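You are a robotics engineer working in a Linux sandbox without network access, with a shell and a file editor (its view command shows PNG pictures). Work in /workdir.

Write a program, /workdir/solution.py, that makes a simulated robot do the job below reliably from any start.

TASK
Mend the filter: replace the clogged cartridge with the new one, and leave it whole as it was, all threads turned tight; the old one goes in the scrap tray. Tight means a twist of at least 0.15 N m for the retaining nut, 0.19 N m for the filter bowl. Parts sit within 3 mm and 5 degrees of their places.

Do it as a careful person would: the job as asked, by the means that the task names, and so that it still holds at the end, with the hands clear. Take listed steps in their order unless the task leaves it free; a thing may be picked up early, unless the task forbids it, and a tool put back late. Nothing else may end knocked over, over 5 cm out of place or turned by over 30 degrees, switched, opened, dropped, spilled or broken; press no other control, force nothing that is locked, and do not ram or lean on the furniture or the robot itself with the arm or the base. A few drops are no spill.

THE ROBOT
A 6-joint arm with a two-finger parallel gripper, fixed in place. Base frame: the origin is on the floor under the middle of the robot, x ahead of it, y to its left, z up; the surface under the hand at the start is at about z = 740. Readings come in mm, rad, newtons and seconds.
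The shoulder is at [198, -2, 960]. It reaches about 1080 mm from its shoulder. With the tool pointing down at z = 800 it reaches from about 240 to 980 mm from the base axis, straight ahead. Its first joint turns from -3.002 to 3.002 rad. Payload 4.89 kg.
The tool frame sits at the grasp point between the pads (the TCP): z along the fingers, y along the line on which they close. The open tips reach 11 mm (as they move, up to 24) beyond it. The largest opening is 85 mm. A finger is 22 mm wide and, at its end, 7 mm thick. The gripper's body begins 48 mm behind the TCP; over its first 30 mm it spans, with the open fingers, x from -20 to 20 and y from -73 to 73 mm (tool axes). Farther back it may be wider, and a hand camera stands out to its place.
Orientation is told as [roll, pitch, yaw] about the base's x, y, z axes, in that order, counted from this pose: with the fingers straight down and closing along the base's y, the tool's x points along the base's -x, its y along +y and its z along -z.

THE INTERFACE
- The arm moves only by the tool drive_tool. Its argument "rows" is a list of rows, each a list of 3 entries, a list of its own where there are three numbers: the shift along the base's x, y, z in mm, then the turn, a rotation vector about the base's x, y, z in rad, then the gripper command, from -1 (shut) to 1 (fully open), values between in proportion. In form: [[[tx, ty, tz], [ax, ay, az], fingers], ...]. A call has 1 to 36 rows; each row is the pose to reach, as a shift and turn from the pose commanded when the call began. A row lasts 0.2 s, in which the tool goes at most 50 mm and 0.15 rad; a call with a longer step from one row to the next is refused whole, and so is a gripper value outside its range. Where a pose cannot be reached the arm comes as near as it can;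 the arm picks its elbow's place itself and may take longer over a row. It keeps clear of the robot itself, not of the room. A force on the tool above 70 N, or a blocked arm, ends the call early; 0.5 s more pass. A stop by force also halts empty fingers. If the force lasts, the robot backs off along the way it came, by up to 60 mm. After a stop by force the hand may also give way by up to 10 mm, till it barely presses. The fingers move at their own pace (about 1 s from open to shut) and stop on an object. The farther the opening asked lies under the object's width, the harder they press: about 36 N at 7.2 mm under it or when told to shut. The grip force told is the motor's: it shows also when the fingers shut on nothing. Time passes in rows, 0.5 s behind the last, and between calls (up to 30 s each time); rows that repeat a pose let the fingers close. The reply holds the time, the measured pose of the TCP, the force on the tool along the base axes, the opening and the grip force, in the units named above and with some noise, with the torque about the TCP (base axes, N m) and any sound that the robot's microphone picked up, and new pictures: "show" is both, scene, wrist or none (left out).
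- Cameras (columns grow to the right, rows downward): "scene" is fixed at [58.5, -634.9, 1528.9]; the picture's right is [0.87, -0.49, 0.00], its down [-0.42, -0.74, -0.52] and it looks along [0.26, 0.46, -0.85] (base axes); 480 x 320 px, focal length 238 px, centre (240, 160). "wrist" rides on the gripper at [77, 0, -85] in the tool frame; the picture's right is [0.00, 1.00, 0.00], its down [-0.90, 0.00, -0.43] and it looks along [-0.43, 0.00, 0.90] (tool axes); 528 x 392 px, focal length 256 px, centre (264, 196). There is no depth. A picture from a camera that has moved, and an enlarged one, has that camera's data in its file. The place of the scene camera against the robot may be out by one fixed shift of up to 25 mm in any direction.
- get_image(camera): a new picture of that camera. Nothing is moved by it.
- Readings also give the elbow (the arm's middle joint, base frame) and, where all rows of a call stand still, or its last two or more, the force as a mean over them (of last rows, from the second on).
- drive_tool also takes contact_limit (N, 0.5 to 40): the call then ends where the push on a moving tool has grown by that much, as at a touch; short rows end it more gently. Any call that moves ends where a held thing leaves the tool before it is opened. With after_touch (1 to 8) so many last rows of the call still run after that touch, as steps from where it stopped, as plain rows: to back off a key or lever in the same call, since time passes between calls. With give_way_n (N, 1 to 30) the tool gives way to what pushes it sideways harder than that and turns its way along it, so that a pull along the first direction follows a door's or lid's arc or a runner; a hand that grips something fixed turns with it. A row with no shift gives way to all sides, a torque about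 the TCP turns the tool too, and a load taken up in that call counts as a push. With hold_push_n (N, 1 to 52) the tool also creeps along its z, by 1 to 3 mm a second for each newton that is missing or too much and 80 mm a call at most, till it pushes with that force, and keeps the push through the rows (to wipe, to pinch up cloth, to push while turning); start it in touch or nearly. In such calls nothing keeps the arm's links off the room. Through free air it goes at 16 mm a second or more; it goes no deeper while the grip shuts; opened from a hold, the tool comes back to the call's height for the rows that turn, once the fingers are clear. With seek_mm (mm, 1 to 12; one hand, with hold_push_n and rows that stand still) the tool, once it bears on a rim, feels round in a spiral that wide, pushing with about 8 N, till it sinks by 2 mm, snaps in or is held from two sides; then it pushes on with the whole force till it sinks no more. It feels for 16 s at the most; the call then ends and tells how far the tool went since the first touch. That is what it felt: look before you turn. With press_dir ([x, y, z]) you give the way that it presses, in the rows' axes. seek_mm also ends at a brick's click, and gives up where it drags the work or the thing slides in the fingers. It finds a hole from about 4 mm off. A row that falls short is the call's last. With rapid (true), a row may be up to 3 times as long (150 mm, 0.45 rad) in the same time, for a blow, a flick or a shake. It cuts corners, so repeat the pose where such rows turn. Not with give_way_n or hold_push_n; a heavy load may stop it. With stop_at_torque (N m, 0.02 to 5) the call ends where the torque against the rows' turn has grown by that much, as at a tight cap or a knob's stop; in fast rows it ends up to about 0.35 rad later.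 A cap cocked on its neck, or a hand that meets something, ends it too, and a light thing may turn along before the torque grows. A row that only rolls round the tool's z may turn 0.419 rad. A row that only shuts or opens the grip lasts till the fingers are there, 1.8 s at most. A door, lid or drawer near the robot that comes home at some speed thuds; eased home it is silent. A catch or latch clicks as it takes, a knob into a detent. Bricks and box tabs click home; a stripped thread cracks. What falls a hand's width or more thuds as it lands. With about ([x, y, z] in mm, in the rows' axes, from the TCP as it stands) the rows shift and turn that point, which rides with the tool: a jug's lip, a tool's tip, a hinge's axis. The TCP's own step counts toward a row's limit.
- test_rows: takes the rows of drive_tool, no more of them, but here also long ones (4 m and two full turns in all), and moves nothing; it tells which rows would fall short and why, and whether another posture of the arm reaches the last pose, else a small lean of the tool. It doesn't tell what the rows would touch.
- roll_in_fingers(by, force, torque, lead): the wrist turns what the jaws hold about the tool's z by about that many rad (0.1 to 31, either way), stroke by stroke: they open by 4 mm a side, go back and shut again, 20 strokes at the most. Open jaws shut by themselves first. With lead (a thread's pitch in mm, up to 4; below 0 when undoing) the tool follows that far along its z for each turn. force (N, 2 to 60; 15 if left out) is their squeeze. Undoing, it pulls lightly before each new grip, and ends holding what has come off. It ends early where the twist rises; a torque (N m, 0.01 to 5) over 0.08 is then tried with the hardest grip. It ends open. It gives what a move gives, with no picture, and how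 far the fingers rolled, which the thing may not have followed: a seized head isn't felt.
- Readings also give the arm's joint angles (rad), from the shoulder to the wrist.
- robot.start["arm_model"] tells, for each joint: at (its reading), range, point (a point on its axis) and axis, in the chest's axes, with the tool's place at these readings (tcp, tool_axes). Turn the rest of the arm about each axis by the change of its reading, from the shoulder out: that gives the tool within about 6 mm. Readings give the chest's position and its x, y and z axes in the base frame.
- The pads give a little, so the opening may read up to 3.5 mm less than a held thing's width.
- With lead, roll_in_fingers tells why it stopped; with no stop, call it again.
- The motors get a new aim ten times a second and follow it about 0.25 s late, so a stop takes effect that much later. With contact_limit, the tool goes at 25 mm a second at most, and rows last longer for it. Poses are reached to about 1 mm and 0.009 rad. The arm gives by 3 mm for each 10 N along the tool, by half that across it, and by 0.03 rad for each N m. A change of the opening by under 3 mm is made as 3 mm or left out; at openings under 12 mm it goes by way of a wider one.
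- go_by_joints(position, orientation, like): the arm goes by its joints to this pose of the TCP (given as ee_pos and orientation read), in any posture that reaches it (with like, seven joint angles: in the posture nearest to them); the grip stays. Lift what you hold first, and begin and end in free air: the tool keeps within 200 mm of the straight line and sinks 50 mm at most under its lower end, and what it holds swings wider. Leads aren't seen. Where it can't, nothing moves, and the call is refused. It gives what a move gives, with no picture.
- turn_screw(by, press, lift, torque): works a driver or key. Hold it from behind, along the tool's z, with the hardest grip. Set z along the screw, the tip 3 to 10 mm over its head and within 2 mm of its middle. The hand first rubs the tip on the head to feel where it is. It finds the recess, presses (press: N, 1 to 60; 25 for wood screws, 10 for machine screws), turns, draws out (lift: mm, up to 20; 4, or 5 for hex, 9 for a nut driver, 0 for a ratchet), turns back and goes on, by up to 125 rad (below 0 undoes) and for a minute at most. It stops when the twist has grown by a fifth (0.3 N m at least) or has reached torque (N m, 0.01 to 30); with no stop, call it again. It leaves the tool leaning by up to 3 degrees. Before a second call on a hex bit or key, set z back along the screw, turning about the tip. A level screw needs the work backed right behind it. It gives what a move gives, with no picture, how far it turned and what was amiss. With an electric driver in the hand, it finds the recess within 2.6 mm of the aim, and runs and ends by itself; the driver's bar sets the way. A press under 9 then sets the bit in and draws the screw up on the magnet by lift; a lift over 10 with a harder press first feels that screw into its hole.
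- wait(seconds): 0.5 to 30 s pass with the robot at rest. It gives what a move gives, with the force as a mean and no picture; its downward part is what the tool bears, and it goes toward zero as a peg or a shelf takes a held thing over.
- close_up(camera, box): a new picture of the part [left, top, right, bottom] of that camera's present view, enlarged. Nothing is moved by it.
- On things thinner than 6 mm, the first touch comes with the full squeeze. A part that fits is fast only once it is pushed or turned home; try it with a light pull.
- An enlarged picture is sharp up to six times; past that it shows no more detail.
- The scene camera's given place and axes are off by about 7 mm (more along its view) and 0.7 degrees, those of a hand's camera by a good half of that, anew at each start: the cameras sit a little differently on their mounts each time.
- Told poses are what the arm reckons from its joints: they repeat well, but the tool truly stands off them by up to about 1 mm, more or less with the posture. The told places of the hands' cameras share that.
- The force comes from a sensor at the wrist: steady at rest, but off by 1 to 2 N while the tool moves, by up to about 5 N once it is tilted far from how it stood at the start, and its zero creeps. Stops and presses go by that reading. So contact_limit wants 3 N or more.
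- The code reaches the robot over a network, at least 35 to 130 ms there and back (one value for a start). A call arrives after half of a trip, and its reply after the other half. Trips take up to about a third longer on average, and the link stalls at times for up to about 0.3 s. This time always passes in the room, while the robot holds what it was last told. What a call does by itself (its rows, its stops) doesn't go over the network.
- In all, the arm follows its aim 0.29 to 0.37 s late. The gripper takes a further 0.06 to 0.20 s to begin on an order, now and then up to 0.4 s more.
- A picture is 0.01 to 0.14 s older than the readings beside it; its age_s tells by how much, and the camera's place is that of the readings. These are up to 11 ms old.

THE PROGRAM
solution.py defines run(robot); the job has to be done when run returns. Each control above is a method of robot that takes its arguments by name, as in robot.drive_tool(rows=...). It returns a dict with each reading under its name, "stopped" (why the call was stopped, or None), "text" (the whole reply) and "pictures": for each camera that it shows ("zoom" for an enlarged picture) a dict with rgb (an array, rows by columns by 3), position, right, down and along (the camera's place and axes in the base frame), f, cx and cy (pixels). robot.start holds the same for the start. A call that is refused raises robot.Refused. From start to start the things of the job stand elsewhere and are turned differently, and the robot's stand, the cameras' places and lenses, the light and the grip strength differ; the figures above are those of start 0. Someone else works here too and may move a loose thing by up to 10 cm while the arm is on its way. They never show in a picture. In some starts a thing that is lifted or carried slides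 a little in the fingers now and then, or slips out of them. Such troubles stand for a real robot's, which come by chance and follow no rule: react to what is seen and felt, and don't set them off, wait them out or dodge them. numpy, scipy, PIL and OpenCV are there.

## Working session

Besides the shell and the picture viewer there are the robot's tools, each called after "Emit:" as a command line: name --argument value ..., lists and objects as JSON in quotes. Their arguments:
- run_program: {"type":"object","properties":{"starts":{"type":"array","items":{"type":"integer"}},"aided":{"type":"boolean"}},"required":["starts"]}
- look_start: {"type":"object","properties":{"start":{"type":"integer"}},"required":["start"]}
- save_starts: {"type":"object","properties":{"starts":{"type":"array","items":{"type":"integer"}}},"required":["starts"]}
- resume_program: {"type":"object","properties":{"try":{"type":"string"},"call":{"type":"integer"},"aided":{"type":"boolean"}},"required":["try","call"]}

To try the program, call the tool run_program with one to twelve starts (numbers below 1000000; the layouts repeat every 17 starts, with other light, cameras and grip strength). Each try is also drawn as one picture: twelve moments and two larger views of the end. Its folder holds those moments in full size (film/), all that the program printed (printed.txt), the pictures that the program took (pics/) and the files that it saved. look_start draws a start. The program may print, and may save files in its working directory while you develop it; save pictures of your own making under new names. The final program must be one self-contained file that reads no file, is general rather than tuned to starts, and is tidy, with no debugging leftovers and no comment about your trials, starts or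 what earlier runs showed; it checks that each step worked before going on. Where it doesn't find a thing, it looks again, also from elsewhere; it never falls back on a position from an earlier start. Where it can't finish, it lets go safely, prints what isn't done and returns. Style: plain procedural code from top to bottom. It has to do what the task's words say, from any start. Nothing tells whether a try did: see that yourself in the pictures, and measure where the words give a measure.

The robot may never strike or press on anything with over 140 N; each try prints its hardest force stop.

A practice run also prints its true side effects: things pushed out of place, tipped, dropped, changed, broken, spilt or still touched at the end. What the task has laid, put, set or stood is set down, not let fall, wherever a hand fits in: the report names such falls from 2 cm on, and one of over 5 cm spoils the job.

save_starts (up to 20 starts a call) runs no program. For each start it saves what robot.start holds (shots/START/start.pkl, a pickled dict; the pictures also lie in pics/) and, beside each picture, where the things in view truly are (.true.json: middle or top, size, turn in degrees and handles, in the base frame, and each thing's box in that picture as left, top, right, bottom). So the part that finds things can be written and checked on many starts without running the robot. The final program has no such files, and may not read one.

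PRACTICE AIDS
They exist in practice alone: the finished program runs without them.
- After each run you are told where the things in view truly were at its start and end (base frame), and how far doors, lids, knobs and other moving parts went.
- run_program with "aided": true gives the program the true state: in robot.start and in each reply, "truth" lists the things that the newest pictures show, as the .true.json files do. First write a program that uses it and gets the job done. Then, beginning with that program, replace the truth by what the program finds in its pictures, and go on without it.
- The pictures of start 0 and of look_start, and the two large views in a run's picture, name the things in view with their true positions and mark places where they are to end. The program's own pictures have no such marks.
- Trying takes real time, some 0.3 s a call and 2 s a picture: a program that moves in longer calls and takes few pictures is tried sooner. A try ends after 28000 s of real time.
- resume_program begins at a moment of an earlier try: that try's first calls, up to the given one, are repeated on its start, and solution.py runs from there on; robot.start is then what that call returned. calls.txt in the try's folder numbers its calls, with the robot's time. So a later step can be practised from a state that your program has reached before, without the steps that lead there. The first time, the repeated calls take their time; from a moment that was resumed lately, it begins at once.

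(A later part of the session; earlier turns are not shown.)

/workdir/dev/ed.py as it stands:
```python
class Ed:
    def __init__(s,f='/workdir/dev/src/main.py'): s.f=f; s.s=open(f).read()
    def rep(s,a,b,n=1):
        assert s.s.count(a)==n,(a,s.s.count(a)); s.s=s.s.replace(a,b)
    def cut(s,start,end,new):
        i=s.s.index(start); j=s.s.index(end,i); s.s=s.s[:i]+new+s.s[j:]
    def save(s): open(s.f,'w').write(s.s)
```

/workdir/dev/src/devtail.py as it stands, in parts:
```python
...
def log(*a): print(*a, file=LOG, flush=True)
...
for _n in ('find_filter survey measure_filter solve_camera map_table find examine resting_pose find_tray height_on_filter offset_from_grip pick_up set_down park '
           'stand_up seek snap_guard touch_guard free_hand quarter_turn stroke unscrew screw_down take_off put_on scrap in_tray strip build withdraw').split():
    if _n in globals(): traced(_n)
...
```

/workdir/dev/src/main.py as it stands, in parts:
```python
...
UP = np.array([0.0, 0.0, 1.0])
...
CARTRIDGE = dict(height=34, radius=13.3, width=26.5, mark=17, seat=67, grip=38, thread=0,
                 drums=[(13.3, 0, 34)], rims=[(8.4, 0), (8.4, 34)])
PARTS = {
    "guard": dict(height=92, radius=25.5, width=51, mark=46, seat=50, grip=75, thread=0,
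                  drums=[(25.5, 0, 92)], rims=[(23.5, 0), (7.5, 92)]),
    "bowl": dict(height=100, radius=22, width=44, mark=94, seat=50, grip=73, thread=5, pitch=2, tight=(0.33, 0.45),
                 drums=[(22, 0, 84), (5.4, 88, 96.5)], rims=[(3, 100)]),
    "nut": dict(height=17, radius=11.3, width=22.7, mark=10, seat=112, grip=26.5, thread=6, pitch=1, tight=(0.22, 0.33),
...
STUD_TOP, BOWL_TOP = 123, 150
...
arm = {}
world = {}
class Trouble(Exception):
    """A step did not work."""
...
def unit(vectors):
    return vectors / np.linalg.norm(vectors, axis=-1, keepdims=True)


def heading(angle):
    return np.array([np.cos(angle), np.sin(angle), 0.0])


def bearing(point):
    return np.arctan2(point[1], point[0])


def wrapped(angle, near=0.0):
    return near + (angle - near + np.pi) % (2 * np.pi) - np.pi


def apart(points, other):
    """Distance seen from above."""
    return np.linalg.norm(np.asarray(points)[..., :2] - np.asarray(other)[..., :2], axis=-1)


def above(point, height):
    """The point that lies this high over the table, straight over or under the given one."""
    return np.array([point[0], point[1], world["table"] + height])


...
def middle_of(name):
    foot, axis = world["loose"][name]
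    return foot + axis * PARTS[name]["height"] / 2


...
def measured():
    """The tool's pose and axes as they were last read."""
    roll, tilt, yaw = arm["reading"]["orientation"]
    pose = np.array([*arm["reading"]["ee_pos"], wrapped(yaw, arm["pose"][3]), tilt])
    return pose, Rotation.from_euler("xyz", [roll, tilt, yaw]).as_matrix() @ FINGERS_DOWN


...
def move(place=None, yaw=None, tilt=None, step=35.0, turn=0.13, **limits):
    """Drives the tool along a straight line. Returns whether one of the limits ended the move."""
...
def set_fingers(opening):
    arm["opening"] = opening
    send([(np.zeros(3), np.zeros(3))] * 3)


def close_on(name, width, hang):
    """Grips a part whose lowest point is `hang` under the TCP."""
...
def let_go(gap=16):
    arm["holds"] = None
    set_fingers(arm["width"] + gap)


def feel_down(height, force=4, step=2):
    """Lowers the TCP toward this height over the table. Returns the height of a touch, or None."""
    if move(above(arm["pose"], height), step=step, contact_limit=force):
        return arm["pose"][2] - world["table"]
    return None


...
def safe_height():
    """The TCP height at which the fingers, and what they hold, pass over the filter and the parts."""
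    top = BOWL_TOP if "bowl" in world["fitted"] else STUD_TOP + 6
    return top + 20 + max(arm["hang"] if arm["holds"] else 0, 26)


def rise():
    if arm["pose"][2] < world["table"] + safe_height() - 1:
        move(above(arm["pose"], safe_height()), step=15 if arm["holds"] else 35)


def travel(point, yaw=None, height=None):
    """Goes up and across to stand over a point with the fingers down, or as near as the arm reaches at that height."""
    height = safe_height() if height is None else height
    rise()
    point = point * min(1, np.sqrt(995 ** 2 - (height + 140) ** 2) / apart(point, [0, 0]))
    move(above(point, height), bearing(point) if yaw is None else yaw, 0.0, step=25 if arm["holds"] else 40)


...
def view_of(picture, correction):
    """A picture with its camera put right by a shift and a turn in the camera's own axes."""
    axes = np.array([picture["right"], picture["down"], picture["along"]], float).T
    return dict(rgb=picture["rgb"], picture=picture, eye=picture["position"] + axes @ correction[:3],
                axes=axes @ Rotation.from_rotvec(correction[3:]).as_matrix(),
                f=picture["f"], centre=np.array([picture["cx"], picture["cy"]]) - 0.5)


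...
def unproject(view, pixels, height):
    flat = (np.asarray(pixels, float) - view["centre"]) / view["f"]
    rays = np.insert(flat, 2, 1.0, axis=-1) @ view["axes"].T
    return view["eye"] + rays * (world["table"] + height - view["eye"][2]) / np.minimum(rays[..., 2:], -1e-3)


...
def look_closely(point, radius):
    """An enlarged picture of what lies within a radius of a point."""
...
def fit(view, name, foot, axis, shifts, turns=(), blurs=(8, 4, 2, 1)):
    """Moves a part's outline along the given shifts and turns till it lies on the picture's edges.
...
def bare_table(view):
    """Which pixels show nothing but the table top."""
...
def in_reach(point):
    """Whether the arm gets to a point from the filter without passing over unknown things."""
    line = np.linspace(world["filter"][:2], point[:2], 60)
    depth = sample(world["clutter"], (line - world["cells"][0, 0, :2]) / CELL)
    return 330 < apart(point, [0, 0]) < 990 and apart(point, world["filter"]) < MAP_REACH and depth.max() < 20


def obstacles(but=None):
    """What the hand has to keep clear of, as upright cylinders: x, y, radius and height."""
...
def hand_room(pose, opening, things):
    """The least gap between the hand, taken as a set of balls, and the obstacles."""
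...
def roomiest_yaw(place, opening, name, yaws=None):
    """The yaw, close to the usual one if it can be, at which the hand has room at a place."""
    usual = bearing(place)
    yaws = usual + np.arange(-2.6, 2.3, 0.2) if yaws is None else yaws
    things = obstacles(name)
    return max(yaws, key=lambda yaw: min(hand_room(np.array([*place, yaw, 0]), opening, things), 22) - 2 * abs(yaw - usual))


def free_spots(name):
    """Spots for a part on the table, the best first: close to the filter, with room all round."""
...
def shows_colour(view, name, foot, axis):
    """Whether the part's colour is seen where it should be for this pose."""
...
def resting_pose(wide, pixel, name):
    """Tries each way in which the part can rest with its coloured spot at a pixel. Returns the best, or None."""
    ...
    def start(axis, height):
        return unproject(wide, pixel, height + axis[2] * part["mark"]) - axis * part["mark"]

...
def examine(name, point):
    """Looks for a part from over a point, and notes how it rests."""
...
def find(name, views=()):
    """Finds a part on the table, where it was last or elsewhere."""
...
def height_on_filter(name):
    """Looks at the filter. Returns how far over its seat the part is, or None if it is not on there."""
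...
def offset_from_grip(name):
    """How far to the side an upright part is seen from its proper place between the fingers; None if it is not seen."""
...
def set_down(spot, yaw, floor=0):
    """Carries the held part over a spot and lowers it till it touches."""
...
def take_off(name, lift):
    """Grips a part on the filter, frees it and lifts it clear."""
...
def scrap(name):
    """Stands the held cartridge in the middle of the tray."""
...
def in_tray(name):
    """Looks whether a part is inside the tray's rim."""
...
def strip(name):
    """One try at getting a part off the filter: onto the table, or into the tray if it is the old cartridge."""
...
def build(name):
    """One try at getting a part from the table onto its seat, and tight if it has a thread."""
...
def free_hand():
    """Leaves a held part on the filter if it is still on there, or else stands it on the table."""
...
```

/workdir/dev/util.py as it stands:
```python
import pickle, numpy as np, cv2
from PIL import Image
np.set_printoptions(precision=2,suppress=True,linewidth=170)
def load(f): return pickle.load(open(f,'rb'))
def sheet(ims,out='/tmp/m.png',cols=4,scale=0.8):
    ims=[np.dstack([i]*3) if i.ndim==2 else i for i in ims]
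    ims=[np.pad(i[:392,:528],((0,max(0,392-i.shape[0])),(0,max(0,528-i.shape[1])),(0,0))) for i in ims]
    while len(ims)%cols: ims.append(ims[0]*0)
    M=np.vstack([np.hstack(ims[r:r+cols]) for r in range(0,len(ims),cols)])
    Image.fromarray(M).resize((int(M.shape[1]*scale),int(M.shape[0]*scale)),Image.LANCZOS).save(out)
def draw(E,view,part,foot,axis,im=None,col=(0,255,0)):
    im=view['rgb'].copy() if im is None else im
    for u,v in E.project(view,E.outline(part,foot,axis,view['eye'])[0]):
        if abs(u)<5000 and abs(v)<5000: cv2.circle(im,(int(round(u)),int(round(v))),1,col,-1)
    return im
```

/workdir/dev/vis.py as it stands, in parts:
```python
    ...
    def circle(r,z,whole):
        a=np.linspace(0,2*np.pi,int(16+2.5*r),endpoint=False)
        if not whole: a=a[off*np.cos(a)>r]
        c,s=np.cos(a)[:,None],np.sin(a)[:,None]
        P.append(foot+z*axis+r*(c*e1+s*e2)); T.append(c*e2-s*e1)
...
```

View /tmp/m.png

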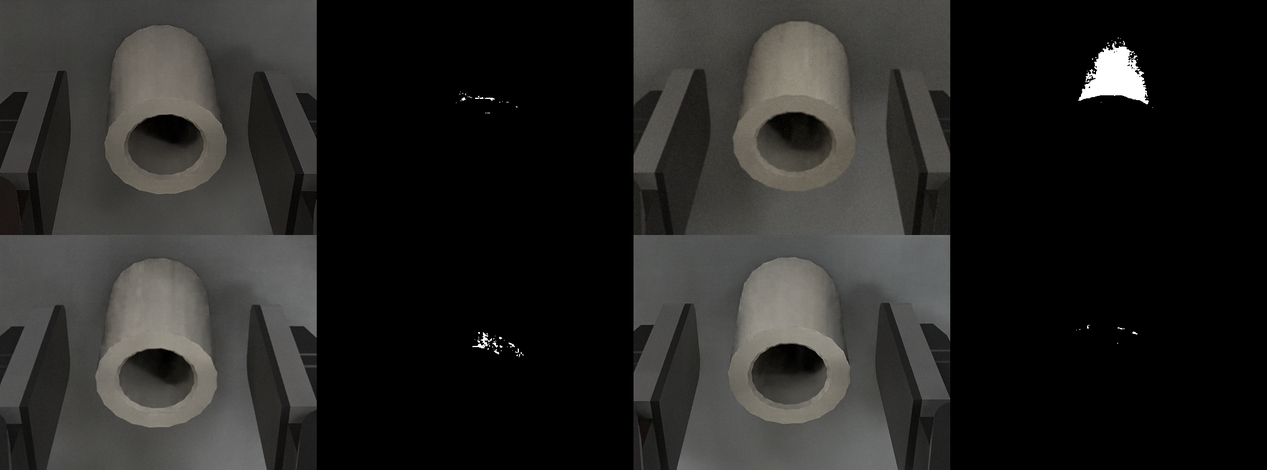

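```bash
cd /workdir; python3 - <<'E'
import glob,re,numpy as np
acc={}
for f in glob.glob('runs/02[01]_*/log.txt'):
    L=open(f).read().split('\n')
    for i,l in enumerate(L):
        if '> offset_from_grip' in l:
            for x in L[i+1:i+5]:
                m=re.search(r'< fit (.*?) \((\S+?),',x)
                if m: acc.setdefault(m[1],[]).append(float(m[2])); break
for k,a in acc.items(): print(k,sorted(a)[:6],np.median(a))
E
grep -n -B12 -A14 "HELD retaining nut \[0.56" runs/021_start23/log.txt | cut -c1-190; grep -B10 -A2 "shifted in the" runs/021_start23/log.txt | head -13 | cut -c1-170
```

```text
new cartridge [0.24, 0.63, 0.65, 0.66, 0.66, 0.67] 0.755
baffle [0.43, 0.46, 0.46, 0.47, 0.48, 0.5] 0.625
nut [0.25, 0.47, 0.53, 0.53, 0.55, 0.57] 0.62
bowl [0.6, 0.61, 0.62, 0.62, 0.63, 0.66] 0.745
guard [0.37, 0.56, 0.79, 0.79, 0.8, 0.8] 0.83
575-         < offset_from_grip  [-0.34 -0.23 -0.  ]
576- 276     drive n3 t663.3 p[601.3, 571.2, 915.6] o[0.005, -0.004, 0.756] F[-1.3, -0.8, 0.7] Tz0.01 w22.9 g44.8   
577- 277       drive n8 t665.7 p[601.0, 571.2, 892.9] o[0.005, -0.004, 0.756] F[-1.3, -0.4, 1.1] Tz0.02 w22.9 g44.5 {'contact_limit': 6}  
578- 278       drive n10 t667.5 p[601.1, 570.7, 885.4] o[0.005, -0.002, 0.756] F[-1.6, -1.3, -0.9] Tz0.01 w22.9 g45.3 {'contact_limit': 6} stopped in row 6: the force on the tool changed by 
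579-         < feel_down  145.00
580- 279     drive n3 t669.1 p[601.4, 571.5, 888.3] o[0.005, -0.002, 0.756] F[-0.8, 0.0, -0.3] Tz0.02 w34.7 g0.1   
581- 279        TRUTH retaining nut [600.0, 570.0, 866.0] yaw -126.0 tilt 0
582-       > screw_down nut 6.00
583-         > stroke nut 6.00 -1 0.13
584- 280       drive n13 t672.4 p[601.5, 571.5, 888.2] o[0.002, -0.002, 2.103] F[-0.9, 0.1, -0.5] Tz0.02 w34.7 g0.0   
585- 281       drive n3 t674.4 p[600.6, 570.9, 888.2] o[0.005, -0.002, 2.103] F[-3.8, -1.6, 0.2] Tz0.02 w22.9 g44.0   
586- 282       drive n3 t675.8 p[600.6, 571.0, 888.2] o[0.005, 0.0, 2.103] F[-4.0, -2.8, 2.0] Tz0.02 w22.9 g44.8   
587: 282          HELD retaining nut [0.56 0.91 4.2 ] tilt 0
588- 283       drive n23 t681.1 p[601.1, 569.7, 887.9] o[-0.002, -0.002, -0.597] F[-4.4, -7.1, 3.9] Tz0.02 w22.9 g45.1 {'stop_at_torque': 0.22}  
589- 283          HELD retaining nut [ 1.12 -0.33  3.9 ] tilt 0
590-         < stroke  (2.70,False)
591- 284     drive n3 t683.3 p[601.0, 569.7, 887.9] o[0.0, -0.004, -0.597] F[-0.8, 0.8, 0.7] Tz0.02 w35.6 g0.1   
592-         > stroke nut 5.57 -1 0.13
593- 285       drive n23 t688.7 p[601.4, 571.3, 887.6] o[0.0, -0.003, 2.107] F[-0.3, 0.0, 0.7] Tz0.01 w35.6 g0.0   
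594- 286       drive n3 t690.6 p[599.8, 571.0, 887.6] o[0.004, -0.003, 2.106] F[-4.6, -2.3, 1.0] Tz0.0 w22.3 g44.3   
595- 287       drive n3 t692.0 p[599.8, 571.0, 887.6] o[0.004, -0.003, 2.106] F[-4.9, -2.5, 1.2] Tz0.0 w22.3 g45.0   
596- 287          HELD retaining nut [1.03 0.25 3.6 ] tilt 0
597- 288       drive n23 t697.4 p[601.0, 569.4, 887.2] o[0.002, -0.002, -0.595] F[-4.3, -7.0, 4.4] Tz0.03 w22.3 g44.6 {'stop_at_torque': 0.22}  
598- 288          HELD retaining nut [ 1.21 -0.11  3.2 ] tilt 0
599-         < stroke  (2.70,False)
600- 289     drive n3 t699.5 p[601.0, 569.3, 887.2] o[0.002, -0.004, -0.597] F[-1.3, 0.3, 0.9] Tz0.0 w34.4 g0.0   
601-         > stroke nut 5.14 -1 0.13
 437     drive n14 t1108.7 p[500.3, 471.7, 985.2] o[0.002, 0.003, 0.768] F[-0.2, 0.4, 0.0] Tz0.02 w51.1 g43.9   
 437        HELD bowl guard [1.32 0.34 3.2 ] tilt 1
 438     drive n8 t1111.0 p[601.1, 571.1, 985.2] o[0.002, -0.002, 0.777] F[-1.3, -0.9, 0.2] Tz0.02 w51.1 g43.7   
 438        HELD bowl guard [0.92 0.64 3.2 ] tilt 1
         > offset_from_grip guard
 439       close_up [124, 145, 411, 358]
 439          HELD bowl guard [0.92 0.64 3.2 ] tilt 1
           < fit guard (0.56,[598.33 567.6  910.19],[-0. -0.  1.])
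           < shows_colour  True
         < offset_from_grip  [-2.77 -3.71 -0.  ]
       ! put_on Trouble('the guard has shifted in the fingers')
     ! build Trouble('the guard has shifted in the fingers')
     > free_hand 
```

```bash
cd /workdir; grep -l "left the tool" runs/0[01]*/*.txt | head; for f in $(grep -l "left the tool" runs/0[01]*/*.txt | head -3); do echo $f; grep -B7 -A4 "left the tool" $f | cut -c1-230 | head -24; done
```

```text
runs/010_start2/printed.txt
runs/010_start2/printed.txt
   TRUTH r_bowl_guard_far bowl guard [430.0, -470.0, 786.0] rel [  -0.5   -0.4 -154. ] yaw 180.0 tilt 0
 t 737.8 p [430.7, -470.1, 885.2] o [0.0, 0.0, -1.571] F [0.0, -0.4, 1.1] T [0.08, -0.02, 0.01] w 84.8 gf 0.0 stop None
   TRUTH r_bowl_guard_near bowl guard [369.0, -456.0, 786.0] rel [-61.7  14.1 -99.2] yaw 180.0 tilt 0
 t 739.5 p [369.4, -455.7, 885.2] o [0.0, 0.0, -1.571] F [0.0, 0.8, 1.3] T [-0.1, -0.01, -0.01] w 76.0 gf 0.0 stop None
 t 741.1 p [369.3, -456.0, 815.1] o [0.0, 0.0, -1.571] F [-0.3, 0.8, 0.8] T [-0.08, -0.08, 0.01] w 76.0 gf 0.0 stop None
grip t 743.5 p [369.3, -456.0, 815.3] o [0.0, 0.0, -1.571] F [-0.4, 0.7, 1.0] T [-0.1, -0.06, 0.0] w 51.2 gf 30.7 stop None
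   TRUTH r_bowl_guard_h0 bowl guard [369.0, -456.0, 786.0] rel [ -0.3   0.  -29.3] yaw 180.0 tilt 0
lift t 745.5 p [369.3, -455.2, 975.4] o [0.002, -0.004, -1.571] F [-0.3, 0.7, 0.5] T [-0.07, -0.03, -0.01] w 36.4 gf 0.7 stop stopped in row 5: the held thing left the tool; the commanded pose is now the measured one
LOST bowl guard time: 745.5
ee_pos: [369.3, -455.2, 975.4]
orientation: [0.002, -0.004, -1.571]
force: [-0.3, 0.7, 0.5]
--
grip_width: 36.4
grasp_force: 0.7
joint angles: [-1.22, 0.18, 0.0, 1.815, 1.997, 1.571, 0.351]
elbow: [92.9, -68.9, 1377.9]
joints allow a turn about the tool's z of: [2.618, -3.316]
chest position: [-0.0, 0.0, 960.2]
chest axes: [[1.0, 0.0, 0.0], [0.0, 1.0, 0.0], [0.0, 0.0, 1.0]]
stopped in row 5: the held thing left the tool; the commanded pose is now the measured one
   TRUTH lost bowl guard [399.0, -396.0, 766.0] rel [  29.7   59.2 -209.4] yaw 79.0 tilt 90
 t 749.2 p [369.2, -455.2, 1000.0] o [0.002, -0.004, -1.571] F [0.2, 0.1, 0.1] T [0.0, 0.03, 0.01] w 62.8 gf 0.0 stop None
   TRUTH lost2 bowl guard [399.0, -396.0, 766.0] rel [  29.8   59.2 -234. ] yaw 79.0 tilt 90
```

```bash
cd /workdir; for r in 010 011 012 013 014 015; do for d in runs/${r}_*; do echo $d $(wc -l < $d/calls.txt) $(head -c 300 $d/printed.txt | tr '\n' ' '); done; done; sed -n 1,80p runs/015_start10/solution.py | grep -n "def " ; tail -50 runs/015_start10/solution.py
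```

```text
runs/010_start0 87 t 1.1 p [188.1, -492.8, 1100.6] o [-0.002, 0.0, 0.0] F [0.5, 0.0, 0.0] T [0.01, 0.08, 0.02] w 85.0 gf 0.1 stop None t 4.5 p [500.1, -549.3, 1099.9] o [-0.003, 0.0, -1.573] F [0.0, 0.1, -0.7] T [-0.01, 0.0, -0.01] w 85.0 gf 0.1 stop None t 6.6 p [670.3, -549.8, 1100.1] o [-0.003, -0.002, -1.573] F
runs/010_start1 261 t 1.1 p [230.4, -424.7, 1100.3] o [0.002, 0.0, 0.0] F [0.2, 0.0, 0.1] T [0.02, 0.04, 0.0] w 85.3 gf 0.1 stop None t 4.5 p [349.9, -599.9, 1099.8] o [-0.002, 0.003, -1.571] F [0.2, 0.4, 0.1] T [-0.05, 0.04, 0.0] w 85.3 gf 0.0 stop None t 6.6 p [520.2, -599.7, 1099.9] o [-0.002, 0.003, -1.569] F [0
runs/010_start2 252 t 1.1 p [359.6, -451.2, 1100.0] o [0.0, 0.0, 0.0] F [-1.5, 0.1, 1.0] T [-0.03, -0.21, -0.01] w 85.2 gf 0.0 stop None t 4.5 p [349.5, -599.9, 1099.4] o [0.002, 0.0, -1.572] F [-0.5, 0.7, 1.0] T [-0.08, -0.06, 0.0] w 85.2 gf 0.0 stop None t 6.5 p [520.4, -599.6, 1099.7] o [0.002, -0.002, -1.572] F
runs/010_start3 88 t 1.1 p [-29.0, -560.1, 1099.9] o [-0.002, -0.002, 0.0] F [0.1, 0.0, 0.0] T [-0.01, 0.01, 0.0] w 85.1 gf 0.0 stop None t 4.8 p [500.2, -549.7, 1100.0] o [-0.007, 0.002, -1.569] F [-0.2, 0.2, -0.2] T [-0.04, -0.04, 0.01] w 85.1 gf 0.1 stop None t 6.9 p [670.0, -550.0, 1100.0] o [-0.002, 0.004, -1.
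runs/010_start5 172 t 1.1 p [233.4, 469.4, 1099.9] o [0.0, 0.0, -0.002] F [0.2, 0.2, -0.1] T [-0.01, 0.0, -0.02] w 85.2 gf 0.2 stop None t 3.7 p [500.5, 349.8, 1099.8] o [0.0, 0.002, -0.002] F [-0.7, 0.3, 0.3] T [-0.03, -0.1, 0.01] w 85.2 gf 0.0 stop None t 5.8 p [500.0, 520.2, 1100.0] o [-0.002, 0.0, -0.002] F [-0.
runs/010_start6 87 t 1.1 p [502.2, 275.7, 1100.6] o [0.0, -0.002, 0.002] F [-0.3, 0.4, 0.4] T [-0.06, -0.04, 0.0] w 85.2 gf 0.0 stop None t 3.1 p [499.8, 449.9, 1099.5] o [-0.002, 0.0, 0.0] F [-0.2, -0.8, -0.3] T [0.13, -0.03, 0.0] w 85.2 gf 0.2 stop None t 5.1 p [499.2, 620.4, 1099.7] o [-0.002, -0.002, 0.002] F [
runs/011_start1 242 -0.1 -0.101 0.0 0.5 | -0.2 -0.204 -0.01 0.8 | -0.3 -0.302 -0.01 -0.1 | -0.4 -0.396 -0.03 0.9 | -0.5 -0.498 -0.01 0.4 | -0.6 -0.599 0.0 0.0 | -0.7 -0.7 -0.01 0.1 | -0.8 -0.801 -0.03 0.5 | -0.9 -0.897 -0.03 0.5 | -1.0 -1.0 -0.02 0.0 | -1.1 -1.101 -0.02 0.4 | -1.2 -1.201 -0.02 0.1 | -1.3 -1.302 -0.01 -
runs/012_start1 258 [101.0] 0.06 turned 0.192 -0.01 stopped in row 8: the torque grew by the amount asked; the commanded pose is now the measured one [90.0] ["joints allow a turn about the tool's z of", 'stopped in row 8'] 0.1 turned 0.304 -0.08 stopped in row 11: the torque grew by the amount asked; the commanded pose
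runs/013_start10 246 [(-89.0, 860.0)] 0.3 fingers rolled: 0.209; strokes: 2; stopped: the twist at the wrist rose to the torque asked for [(-89.0, 860.0)] 0.4 fingers rolled: 0.209; strokes: 2; stopped: the twist at the wrist rose to the torque asked for [(-87.0, 860.0)] 0.5 fingers rolled: 3.002; strokes: 2 [(-92.0, 86
runs/014_start10 189 24.700000000000045 23.5 [0.557, 0.73, 0.0, 1.847, 1.927, 2.463, -0.798] {'name': 'retaining nut', 'centre': [488.0, 187.0, 752.0], 'size': [23.0, 23.0, 17.0], 'yaw': 6.0, 'tilt': 90, 'foot_top_z': [736.0, 768.0]} 21.700000000000045 23.5 [0.407, 0.817, 0.0, 1.656, 1.838, 2.468, -0.82] {'name': 'cartr
runs/015_start10 222 23.100000000000023 23.5 [0.349, 0.817, 0.0, 1.658, 1.848, 2.475, -0.826] {'name': 'cartridge', 'centre': [596.0, 116.0, 754.0], 'size': [27.0, 27.0, 34.0], 'yaw': 175.0, 'tilt': 90, 'foot_top_z': [736.0, 771.0]}
7:def rot_of(r): return Rot.from_euler('xyz', r['orientation']).as_matrix() @ R0
8:def init(robot):
10:def brief(r, tag=''):
12:def toolR(yaw, pitch=0.0):
14:def move(robot, p=None, R=None, g=None, step=40, hold=1, tag='', **kw):
26:def snap(robot, name, cam='wrist', box=None):
32:def proj(pic,P):
35:def G(w): return float(np.clip(w/85*2-1,-1,1))
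36:def sync(r):
38:def tr(robot, names=None):
43:def zoom_at(robot,name,P,half=60):
49:def log(*a): print(*a,file=LOG,flush=True)
50:def brief(r, tag=''):
52:def yawto(robot,yaw,cur,p=None,g=None):
55:def look(robot,name,P,half=45):
62:def run(robot):
def G(w): return float(np.clip(w/85*2-1,-1,1))
def sync(r):
    S['r']=r; S['p']=np.array(r['ee_pos'],float); S['R']=rot_of(r)
def tr(robot, names=None):
    r=robot.get_image(camera='wrist')
    for t in r['truth']:
        if 'centre' in t and (names is None or t['name'] in names): print('   ',t['name'],t['centre'],t['size'],t['yaw'],t['tilt'],t['foot_top_z'])
    return r
def zoom_at(robot,name,P,half=60):
    pic=robot.get_image(camera='wrist')['pictures']['wrist']
    u,v=proj(pic,P)
    u=np.clip(u,half*1.347,528-half*1.347); v=np.clip(v,half,392-half)
    return snap(robot,name,box=[int(u-half*1.347),int(v-half),int(u+half*1.347),int(v+half)])
LOG=open('log.txt','w')
def log(*a): print(*a,file=LOG,flush=True)
def brief(r, tag=''):
    log(tag, 't',r['time'],'p',r['ee_pos'],'o',r['orientation'],'F',r['force'],'T',r['ft_torque'],'w',r['grip_width'],'gf',r['grasp_force'],'stop',(r['stopped'] or '')[:60], [ (k,r[k]) for k in r if 'sound' in k or 'hear' in k])
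def yawto(robot,yaw,cur,p=None,g=None):
    n=int(np.ceil(abs(yaw-cur)/1.5))
    for k in range(1,n+1): move(robot,p,toolR(cur+(yaw-cur)*k/n),g)
def look(robot,name,P,half=45):
    r=robot.get_image(camera='wrist'); pic=r['pictures']['wrist']
    pickle.dump(dict(pic=pic, truth=r.get('truth'), r={k:v for k,v in S['r'].items() if k!='pictures'}), open(name+'.pkl','wb'))
    u,v=proj(pic,P)
    u=np.clip(u,half*1.347,528-half*1.347); v=np.clip(v,half,392-half)
    snap(robot,name+'_z',box=[int(u-half*1.347),int(v-half),int(u+half*1.347),int(v+half)])
    return {t['name']:t for t in r['truth'] if 'centre' in t}
def run(robot):
    init(robot)
    UP=np.array([0,0,1.])
    for name,xy,r,a,H,dst in (('cartridge',(632,370),13.3,34,34,(590,100)),):
        tag=name.split()[-1]
        yaw=np.arctan2(dst[1],dst[0])-0.25+np.pi/2; fw=np.array([np.cos(yaw),np.sin(yaw),0])
        b=max(0,23.5-r); h=a-2 if r<12 else 38
        move(robot,[*xy,930],toolR(0),G(2*r+20)); move(robot,[*xy,740+h]); move(robot,g=-1,tag='grip'); move(robot,[*xy,930])
        move(robot,[*dst,930],toolR(yaw)); move(robot,[*dst,740+h+10]); move(robot,[*dst,740+h-5],step=2,contact_limit=4); move(robot,g=G(2*r+20))
        foot=np.array([*dst,740.])
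        move(robot,foot+UP*100); 
        move(robot,foot+UP*100-fw*b,toolR(yaw,-np.pi/6))
        move(robot,foot+UP*a-fw*b,hold=2); move(robot,g=-1,tag='grip')
        move(robot,foot+UP*100-fw*b)
        move(robot,foot+UP*100+fw*a,toolR(yaw,np.pi/3))
        move(robot,foot+UP*(r+b+10)+fw*a); rr=move(robot,foot+UP*(r+b-5)+fw*a,step=2,contact_limit=4,tag='down'); print(rr['ee_pos'][2]-740,r+b,rr['joint angles'])
        snap(robot,tag+'_scene','scene')
        move(robot,g=G(2*r+20)); move(robot,foot+UP*100+fw*a); move(robot,foot+UP*110,toolR(yaw))
        t=look(robot,tag+'_foot',foot+UP*r)[name]; print(t)
        move(robot,foot+UP*60-fw*20,toolR(yaw,-0.5),g=1); look(robot,tag+'_foot2',foot+UP*r,35)
        move(robot,foot+UP*110,toolR(yaw)); yawto(robot,yaw-np.pi,yaw)
        move(robot,foot+UP*60+fw*(H+20),toolR(yaw-np.pi,-0.5),g=1); look(robot,tag+'_top2',foot+UP*r+fw*H,35)
        move(robot,foot+UP*190,toolR(0))
```

```bash
cd /workdir; python3 - <<'E'
import pickle,numpy as np
np.set_printoptions(precision=1,suppress=True)
s=pickle.load(open('shots/0/start.pkl','rb'))
m=s['arm_model']
for k,v in m.items():
    if k=='joints':
        for j in v: print(j)
    else: print(k,v)
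E
```

```text
at [-1.58249, -0.00192, 0.0, 1.61879, 1.61809, 1.57097, -1.58284]
range [[-2.96706, 2.96706], [-1.65806, 1.95477], [0.0, 0.0], [0.03491, 2.86234], [-1.15192, 4.76475], [-2.96706, 2.96706], [-3.05433, 3.05433]]
point [[60.0, 0.0, 0.0], [198.0, -1.6, 0.0], [198.0, -1.6, 0.0], [67.0, 0.8, 425.0], [62.4, -390.8, 407.0], [189.4, -392.3, 407.0], [188.2, -492.4, 307.1]]
axis [[0.0, 0.0, 1.0], [0.9999, -0.0118, 0.0], [0.0, 0.0, 0.0], [0.9999, -0.0118, 0.0], [-0.9999, 0.0118, 0.0], [0.0118, 0.9999, -0.0012], [-0.0002, -0.0012, -1.0]]
slides [False, False, False, False, False, False, False]
tcp [188.2, -492.6, 165.0]
tool_axes [[-1.0, -0.0003, 0.0002], [-0.0003, 1.0, -0.0012], [-0.0002, -0.0012, -1.0]]
```

```bash
cd /workdir/dev; python3 - <<'E'
from ed import Ed
e=Ed()
# belief resync
e.rep('''    start = arm["pose"]
    goal = np.array(''','''    if arm["holds"] not in world["fitted"] and np.abs(measured()[0] - arm["pose"])[:3].max() > 2:
        arm["pose"][:3] = measured()[0][:3]
    start = arm["pose"]
    goal = np.array(''')
e.rep('''    """Drives the tool along a straight line. Returns whether one of the limits ended the move."""
''','''    """Drives the tool along a straight line. Returns whether one of the limits ended the move.

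    Rows count from the commanded pose, so arm["pose"] keeps track of that.
    """
''')
e.rep('''    if arm["holds"] not in world["fitted"] and np.abs(measured()[0] - arm["pose"])[:3].max() > 2:
        arm["pose"][:3] = measured()[0][:3]
''','''    if arm["holds"] not in world["fitted"] and np.abs(measured()[0] - arm["pose"])[:3].max() > 2:
        arm["pose"] = np.array([*measured()[0][:3], *arm["pose"][3:]])
''')
e.rep('''def middle_of(name):
    foot, axis = world["loose"][name]
    return foot + axis * PARTS[name]["height"] / 2
''','''def middle_of(name):
    foot, axis = world["loose"][name]
    return foot + axis * PARTS[name]["height"] / 2


def underside(name, foot, axis):
    """How high the lowest point of a part is over the table."""
    slant = np.linalg.norm(axis[:2])
    return min(foot[2] + z * axis[2] - radius * slant for radius, *ends in PARTS[name]["drums"] for z in ends) - world["table"]
''')
e.rep('''(0, 0, -170, 45), (0, 0, -250, 70)]''','''(0, 0, -170, 45), (0, 0, -242, 60)]''')
e.rep('''    beside = np.maximum(apart(centres[:, None], things)''','''    wrist = centres[5] - 100 * heading(bearing(centres[5]) - 0.25)
    centres = np.vstack([centres, wrist, wrist - 127 * heading(bearing(centres[5]) - 0.25 + np.pi / 2)])
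    beside = np.maximum(apart(centres[:, None], things)''')
e.rep('''    return (np.hypot(beside, over) - balls[:, 3:]).min()''','''    return (np.hypot(beside, over).min(1) - [*balls[:, 3], 60, 60]).min()''')
e.rep('''"""The least gap between the hand, taken as a set of balls, and the obstacles."""''','''"""The least gap between the obstacles and the hand and wrist, which are taken as a set of balls."""''')
e.rep('''# ---------------------------------------------------------------- finding the parts
''','''def turning_place(name):
    """A spot and a yaw at which the hand has room to lean far over to either side."""
    things = obstacles(name)
    spots = world["cells"][::6, ::6].reshape(-1, 3)
    spots = [spot for spot in spots if 480 < apart(spot, [0, 0]) < 820 and in_reach(spot)
             and (apart(things, spot) - things[:, 2]).min() > 70]

    def merit(choice):
        spot, yaw = choice
        room = min(hand_room(np.array([*above(spot, 25), yaw, tilt]), 70, things) for tilt in (-0.8, 0, 0.7, 1.3))
        return min(room, 35) - 0.03 * apart(spot, world["filter"])

    if not spots:
        raise Trouble(f"there is no room to stand the {name} up")
    return max(((spot, bearing(spot) - 0.25 + side * 1.8) for spot in spots for side in (1, -1)), key=merit)


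# ---------------------------------------------------------------- finding the parts
''')
e.cut('def resting_pose(','def examine(','''def resting_pose(wide, pixel, name):
    """Tries each way in which a part can rest with its coloured spot at a pixel. Returns the best, or None.

    It is first taken to stand or lie on the table. If that fits badly, it may rest askew or on something else.
    """
    part = PARTS[name]
    standing = [(UP, 0)] + ([] if name == "bowl" or part is CARTRIDGE else [(-UP, part["height"])])
    lying = [(heading(angle), part["radius"]) for angle in np.arange(0, 2 * np.pi, np.pi / 6)]
    askew = [(unit(axis + rise * UP), height) for axis, _ in lying[::2] for rise in (0, 1.2, -1.2)[:len(standing) + 1]
             for height in (25, 65)]
    raised = [(axis, height + floor) for axis, height in standing for floor in (8, 50, 100)]

    def start(axis, height):
        return unproject(wide, pixel, height + axis[2] * part["mark"]) - axis * part["mark"]

    best, least = None, 0.55
    for poses in (standing, lying, raised + askew):
        feet = [start(*pose) for pose in poses]
        if poses is standing or poses is lying:
            ends = np.vstack([[foot, foot + axis * part["height"]] for foot, (axis, _) in zip(feet, poses)])
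            spread = part["height"] / 4 if poses is standing else apart(ends, ends.mean(0)).max()
            view = look_closely(ends.mean(0), spread + part["radius"] + 12)
        for foot, (axis, _) in zip(feet, poses):
            if poses is standing or poses is lying:
                share, foot, axis = fit(view, name, foot, axis, np.eye(3)[:2], [UP] * (poses is lying), blurs=(16, 8, 4, 2, 1))
            else:
                share, foot, axis = fit(view, name, foot, axis, np.eye(3), null_space([axis]).T, blurs=(16, 8, 4, 2, 1))
                share -= 0.08
            if share > least and -5 < underside(name, foot, axis) < STUD_TOP + 10 and shows_colour(view, name, foot, axis):
                best, least = (foot, axis), share
        if least > (0.76 if poses is standing else 0.68):
            break
    return best


''')
e.rep('from scipy.ndimage import','from scipy.linalg import null_space\nfrom scipy.ndimage import')
e.cut('def offset_from_grip(','# ---------------------------------------------------------------- threads','''def offset_from_grip(name):
    """How far to the side an upright part is seen from its proper place between the fingers; None if it is not seen.

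    Where a step has failed a few times already, a part that is not seen is left to the sense of touch.
    """
    part = PARTS[name]
    pose, axes = measured()
    foot = pose[:3] + axes[:, 2] * part["grip"]
    view = look_closely(foot + UP * 0.65 * part["height"], part["radius"] + part["height"] / 5 + 8)
    share, seen, _ = fit(view, name, foot, -axes[:, 2], axes.T[:2], blurs=(16, 8, 4, 2, 1))
    if share > 0.55 or share > 0.35 and shows_colour(view, name, seen, UP):
        return (seen - foot) * [1, 1, 0]
    return np.zeros(3) if world["failures"] > 2 else None


# ---------------------------------------------------------------- handling parts on the table

def stands_on_table(name):
    foot, axis = world["loose"][name]
    return axis[2] > 0.99 and underside(name, foot, axis) < 3


def lift_off(name, force):
    """Lifts a part that has just been gripped, taking care that it is free."""
    world["loose"].pop(name, None)
    world["lost at"] = arm["pose"][:3]
    if move(arm["pose"][:3] + 16 * UP, step=2, contact_limit=force):
        let_go(12)
        raise Trouble(f"the {name} does not come free")


def pick_up(name):
    """Grips a loose part from above, however it rests."""
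    part = PARTS[name]
    foot, axis = world["loose"][name]
    steep, reach = axis[2] ** 2, part["grip"] - part["height"] / 2
    along = min(reach, 0.3 * part["height"])
    place = middle_of(name) + axis * axis[2] * along + UP * (steep * (reach - along) + (1 - steep) * max(26.5 - part["radius"], 6))
    across = [wrapped(bearing(axis) + half, bearing(place) - 0.2) for half in (0, np.pi)] if steep < 0.95 else None
    arm["opening"] = opening = 2 * part["radius"] + 18
    travel(place, roomiest_yaw(place, opening, name, across), max(safe_height(), place[2] - world["table"] + 45))
    touch = feel_down(place[2] - world["table"], step=6)
    if touch is not None and touch > place[2] - world["table"] + 12:
        raise Trouble(f"something is in the way of the {name}")
    if touch is not None:
        move(above(place, touch + 3))
    elif stands_on_table(name):
        offset = offset_from_grip(name)
        if offset is None or np.linalg.norm(offset) > 6:
            raise Trouble(f"the {name} is no longer where it was")
        move(measured()[0][:3] * [1, 1, 0] + offset + place[2] * UP)
    close_on(name, arm["pose"][2] - world["table"] - underside(name, foot, axis))
    lift_off(name, 15)


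def lower_and_let_go(expected):
    """Lowers the held part till it touches, with the TCP about this high. Returns whether it was set down."""
    touch = feel_down(expected + 12, step=6)
    if touch is None:
        touch = feel_down(expected - 20)
    if touch is not None and touch < expected + 20:
        let_go()
    rise()
    return not arm["holds"]


def park(name):
    """Sets the held part down on a free spot of the table."""
    tried = []
    for spot in free_spots(name):
        if len(tried) < 4 and all(apart(spot, other) > 70 for other in tried):
            tried.append(spot)
            travel(spot, roomiest_yaw(above(spot, arm["hang"]), arm["width"] + 16, name))
            if lower_and_let_go(arm["hang"]):
                world["loose"][name] = (above(spot, 0), UP)
                return
    raise Trouble(f"there is no free spot for the {name}")


def turn_over(name, yaw):
    """Grips a part with the hand leaning one way and sets it down with the hand leaning the other way.

    That is a quarter turn, which lays an inverted part on its side and stands a lying one up.
    The flat baffle is turned further, till it tips onto its face.
    """
    part = PARTS[name]
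    middle, ahead = middle_of(name), heading(yaw)
    first, last, lowest = (-0.78, 1.27, 26.5) if name == "baffle" else (-np.pi / 6, np.pi / 3, 27.5)
    high = middle[2] - world["table"]
    high_after = part["radius"] if high == part["height"] / 2 else part["height"] / 2
    back = 10 if name == "baffle" else max(21 - high_after, 0)
    up = max(lowest - high, high - 20)
    shift = Rotation.from_rotvec((last - first) * heading(yaw + np.pi / 2)).apply(up * UP - back * ahead)
    arm["opening"] = 2 * part["radius"] + 18
    travel(middle - back * ahead, yaw)
    move(tilt=first)
    if feel_down(high + up, step=4) is not None:
        move(arm["pose"][:3] + 3 * UP)
    if arm["pose"][2] > middle[2] + up + 8:
        raise Trouble(f"something is in the way of the {name}")
    close_on(name, high + up)
    lift_off(name, 15)
    move(above(middle + shift, 100))
    move(tilt=last)
    if lower_and_let_go(max(high_after + shift[2], 20)):
        world["loose"][name] = (above(middle, 0), UP)


def stand_up(name):
    """Finds a part and, if it has fallen, gets it to stand upright on the table again."""
    for _ in range(7):
        find(name)
        if stands_on_table(name):
            return
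        foot, axis = world["loose"][name]
        spot, yaw = turning_place(name)
        in_place = apart(middle_of(name), spot) < 25 and underside(name, foot, axis) < 3
        if in_place and axis[2] < -0.99:
            turn_over(name, yaw)
        elif in_place and axis @ heading(yaw) < -0.9 and name != "baffle":
            turn_over(name, wrapped(bearing(-axis), yaw))
        else:
            pick_up(name)
            travel(spot, yaw if axis @ heading(arm["pose"][3]) < 0.1 else wrapped(yaw + np.pi, bearing(spot) - 0.2))
            if lower_and_let_go(arm["hang"]):
                world["loose"][name] = (above(spot, 0), UP)
        free_hand()
    raise Trouble(f"the {name} does not stay upright")


''')
e.cut('def close_on(','def let_go(','''def close_on(name, hang):
    """Grips a part whose lowest point is `hang` under the TCP."""
    part = PARTS[name]
    set_fingers(0)
    if not part["width"] - 4 < arm["reading"]["grip_width"] < 2 * part["radius"] + 4:
        set_fingers(2 * part["radius"] + 18)
        raise Trouble(f"the fingers did not close on the {name}")
    arm.update(holds=name, width=arm["reading"]["grip_width"], hang=hang)


''')
e.rep('close_on(name, part["width"], part["grip"])','close_on(name, part["grip"])',2)
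e.rep('''    if move(arm["pose"][:3] + 16 * UP, step=2, contact_limit=38 if name == "guard" else 12):
        raise Trouble(f"the {name} does not come free")
''','''    lift_off(name, 38 if name == "guard" else 12)
''')
e.rep('''    if not set_down(spot, roomiest_yaw(above(spot, 4 + arm["hang"]), arm["width"] + 16, name), floor=4):
        park(name)
''','''    travel(spot, roomiest_yaw(above(spot, 4 + arm["hang"]), arm["width"] + 16, name))
    if not lower_and_let_go(4 + arm["hang"]):
''')
e.cut('def strip(name):','def build(name):','''def strip(name):
    """One try at getting a part off the filter: onto the table, or into the tray if it is the old cartridge."""
    lift = None if name in world["loose"] else height_on_filter(name)
    if lift is not None:
        take_off(name, float(np.clip(lift, 0, PARTS[name]["thread"])))
    world["fitted"].discard(name)
    if name != "old cartridge":
        free_hand()
        stand_up(name)
    elif arm["holds"] or not in_tray(name):
        if not arm["holds"]:
            find(name)
            pick_up(name)
        scrap(name)
        if not in_tray(name):
            raise Trouble("the old cartridge is not in the tray")


''')
e.rep('''    move(above(world["filter"], safe_height()), step=5)
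    world["fitted"].discard(name)
''','''    move(above(world["filter"], safe_height()), step=5)
''')
e.rep('''        find(name)
        if world["loose"][name][1][2] < 0.7:
            stand_up(name)
''','''        stand_up(name)
''')
e.rep('''    for tries_left in range(7, -1, -1):
        try:
            free_hand()
            return step(name)
        except Trouble as trouble:
            if not tries_left:
                raise
''','''    world["failures"] = 0
    while True:
        try:
            free_hand()
            return step(name)
        except Trouble as trouble:
            world["failures"] += 1
            if world["failures"] > 8:
                raise
''')
e.save()
E
grep -n "set_down\|def free_hand" src/main.py; sed -i "s/'stand_up seek/'stand_up turn_over turning_place lower_and_let_go seek/" src/devtail.py
cat > t_turn.py <<'E'
import sys,glob,time; sys.path.insert(0,'src')
import main as E
from util import *
for run in sorted(glob.glob('../runs/020_*')+glob.glob('../runs/021_*')):
    try: W=load(run+'/world.pkl')
    except Exception: continue
    Ws=[load(f)['world'] for f in sorted(glob.glob(run+'/p0*.pkl'))]
    E.world.update(W); E.world.update(max(Ws,key=lambda w:len(w['loose'])))
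    t=time.time(); spot,yaw=E.turning_place('nut'); th=E.obstacles('nut')
    print(run[8:],len(E.world['loose']),spot[:2].round(),round(E.apart(spot,W['filter'])),round(yaw-E.bearing(spot),2),[round(E.hand_room(np.array([*E.above(spot,25),yaw,t_]),70,th)) for t_ in (-0.8,0,0.7,1.3)],round(time.time()-t,1))
E
python3 t_turn.py
```

```text
1004:def free_hand():
020_start0 6 [ 230. -710.] 395 -2.05 [18, 21, 8, 46] 0.8
020_start11 6 [  20. -799.] 474 -2.05 [33, 47, 50, 49] 0.3
020_start13 6 [749. 330.] 283 -2.05 [56, 61, 58, 50] 0.4
020_start16 6 [  70. -811.] 454 -2.05 [55, 57, 45, 91] 0.3
020_start3 6 [ 200. -770.] 437 -2.05 [45, 87, 77, 95] 0.6
021_start12 6 [510. 620.] 175 1.55 [2, 50, 44, -8] 0.7
021_start14 6 [  69. -789.] 459 -2.05 [32, 57, 41, 86] 0.7
021_start15 6 [  61. -770.] 379 -2.05 [43, 86, 56, 43] 0.8
021_start19 6 [  19. -761.] 454 -2.05 [34, 58, 32, 73] 0.8
021_start22 6 [690.  21.] 459 -2.05 [40, 62, 60, 59] 0.8
021_start23 6 [301. 721.] 335 1.55 [38, 57, 37, 54] 0.9
021_start4 6 [  69. -790.] 459 -2.05 [7, 52, 42, 90] 0.7
021_start7 6 [ 100. -801.] 446 -2.05 [53, 80, 51, 79] 0.7
021_start8 6 [ 239. -770.] 351 -2.05 [34, 67, 33, 39] 0.6
021_start9 6 [361. 650.] 300 -2.05 [-35, -24, -31, -23] 0.4
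```

```bash
cd /workdir/dev; cat > t_map.py <<'E'
import sys,glob,time; sys.path.insert(0,'src')
import main as E
from util import *
ims=[]
for run in sys.argv[1:]:
    run='../runs/'+run
    W=load(run+'/world.pkl')
    Ws=[load(f)['world'] for f in sorted(glob.glob(run+'/p0*.pkl'))]
    E.world.update(W); E.world.update(max(Ws,key=lambda w:len(w['loose'])))
    im=np.dstack([np.where(W['clutter']>0,90,220)]*3).astype(np.uint8); im=cv2.resize(im,None,fx=2,fy=2,interpolation=0)
    P=lambda p: tuple(int(v) for v in (np.array(p[:2])-W['cells'][0,0,:2])/2.5)
    for x,y,r,h in E.obstacles():
        if h<200: cv2.circle(im,P((x,y)),max(1,int(r/2.5)),(255,0,0),1)
    for r in (480,820): cv2.circle(im,P((0,0)),int(r/2.5),(0,160,0),1)
    spot,yaw=E.turning_place('nut'); cv2.line(im,P(spot),P(spot+230*E.heading(yaw)),(0,0,255),2); cv2.circle(im,P(spot),5,(0,0,255),2)
    ims.append(im[::-1].copy())
sheet(ims,cols=3,scale=0.9)
E
python3 t_map.py 021_start9 021_start12 021_start23 020_start0 021_start4 020_start11
```

```text
(no output)
```

View /tmp/m.png

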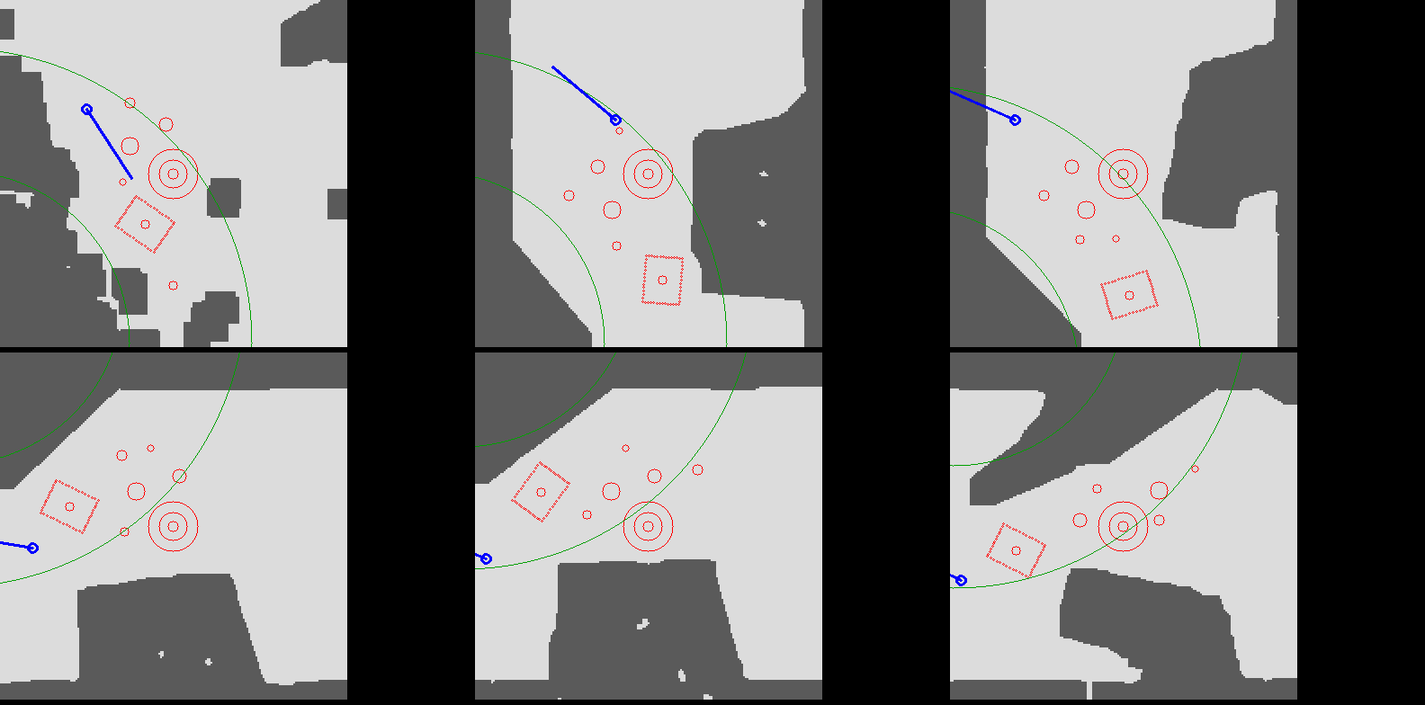

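View /workdir/runs/021_start9/film.png

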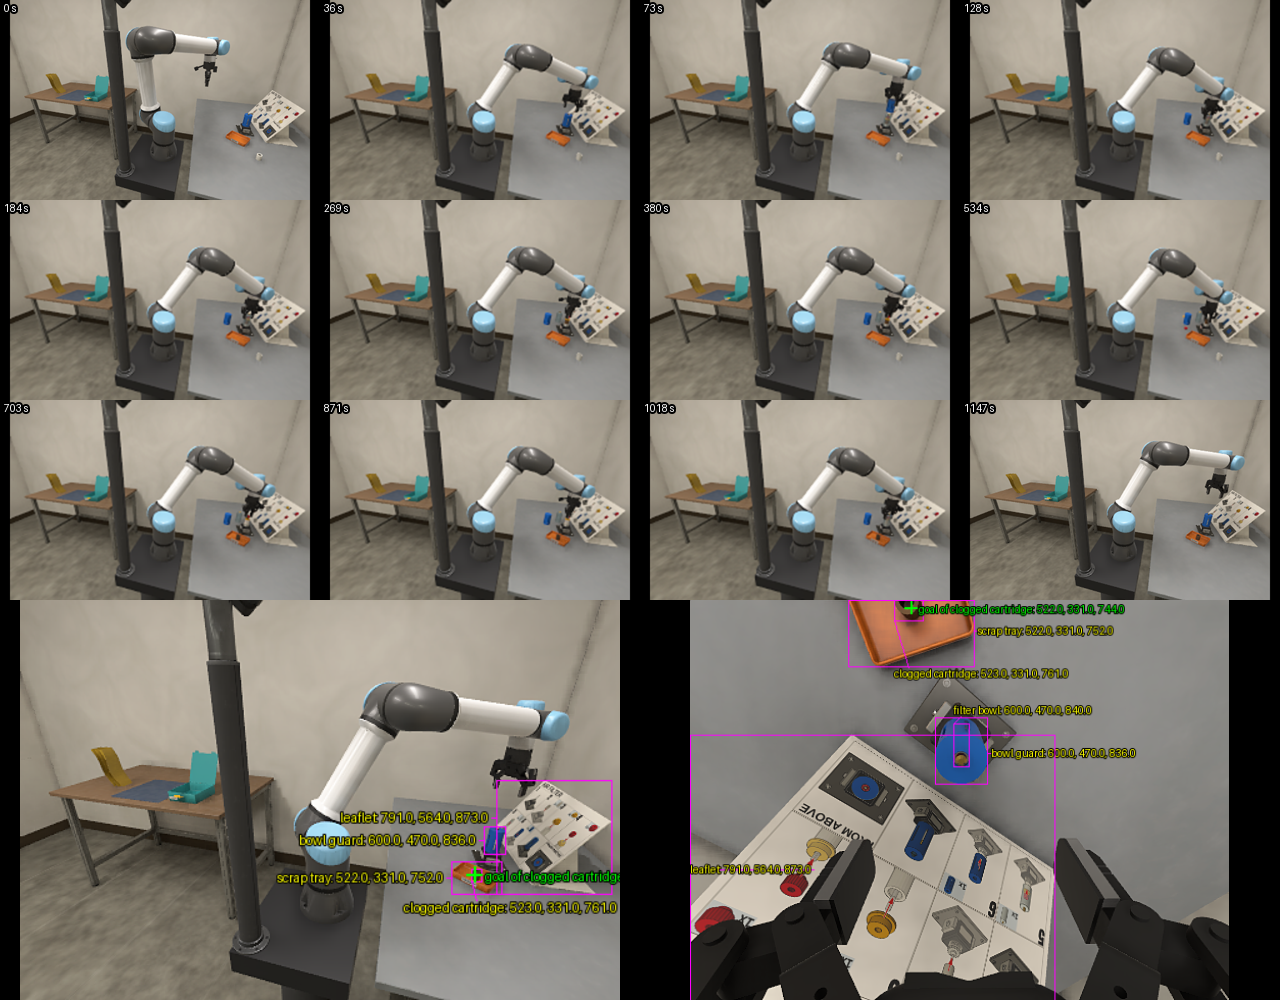

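```bash
cd /workdir/dev; cat > t_bare.py <<'E'
import sys,glob,time; sys.path.insert(0,'src')
import main as E
from util import *
ims=[]
for run in sys.argv[1:]:
    run='../runs/'+run
    W=load(run+'/world.pkl'); E.world.update(W); print(W['grey'])
    for f in sorted(glob.glob(run+'/p0*.pkl'))[:4]:
        v=E.view_of(load(f)['pic'],W['correction']); m=E.bare_table(v)
        im=v['rgb'].copy(); im[m>0,1]=np.minimum(im[m>0,1].astype(int)+50,255); ims.append(im)
sheet(ims,cols=4,scale=0.7)
E
python3 t_bare.py 021_start9 020_start11 021_start23
```

```text
[127.79 119.31 113.33]
[123.84 122.37 118.73]
[109.15 110.14 105.96]
```

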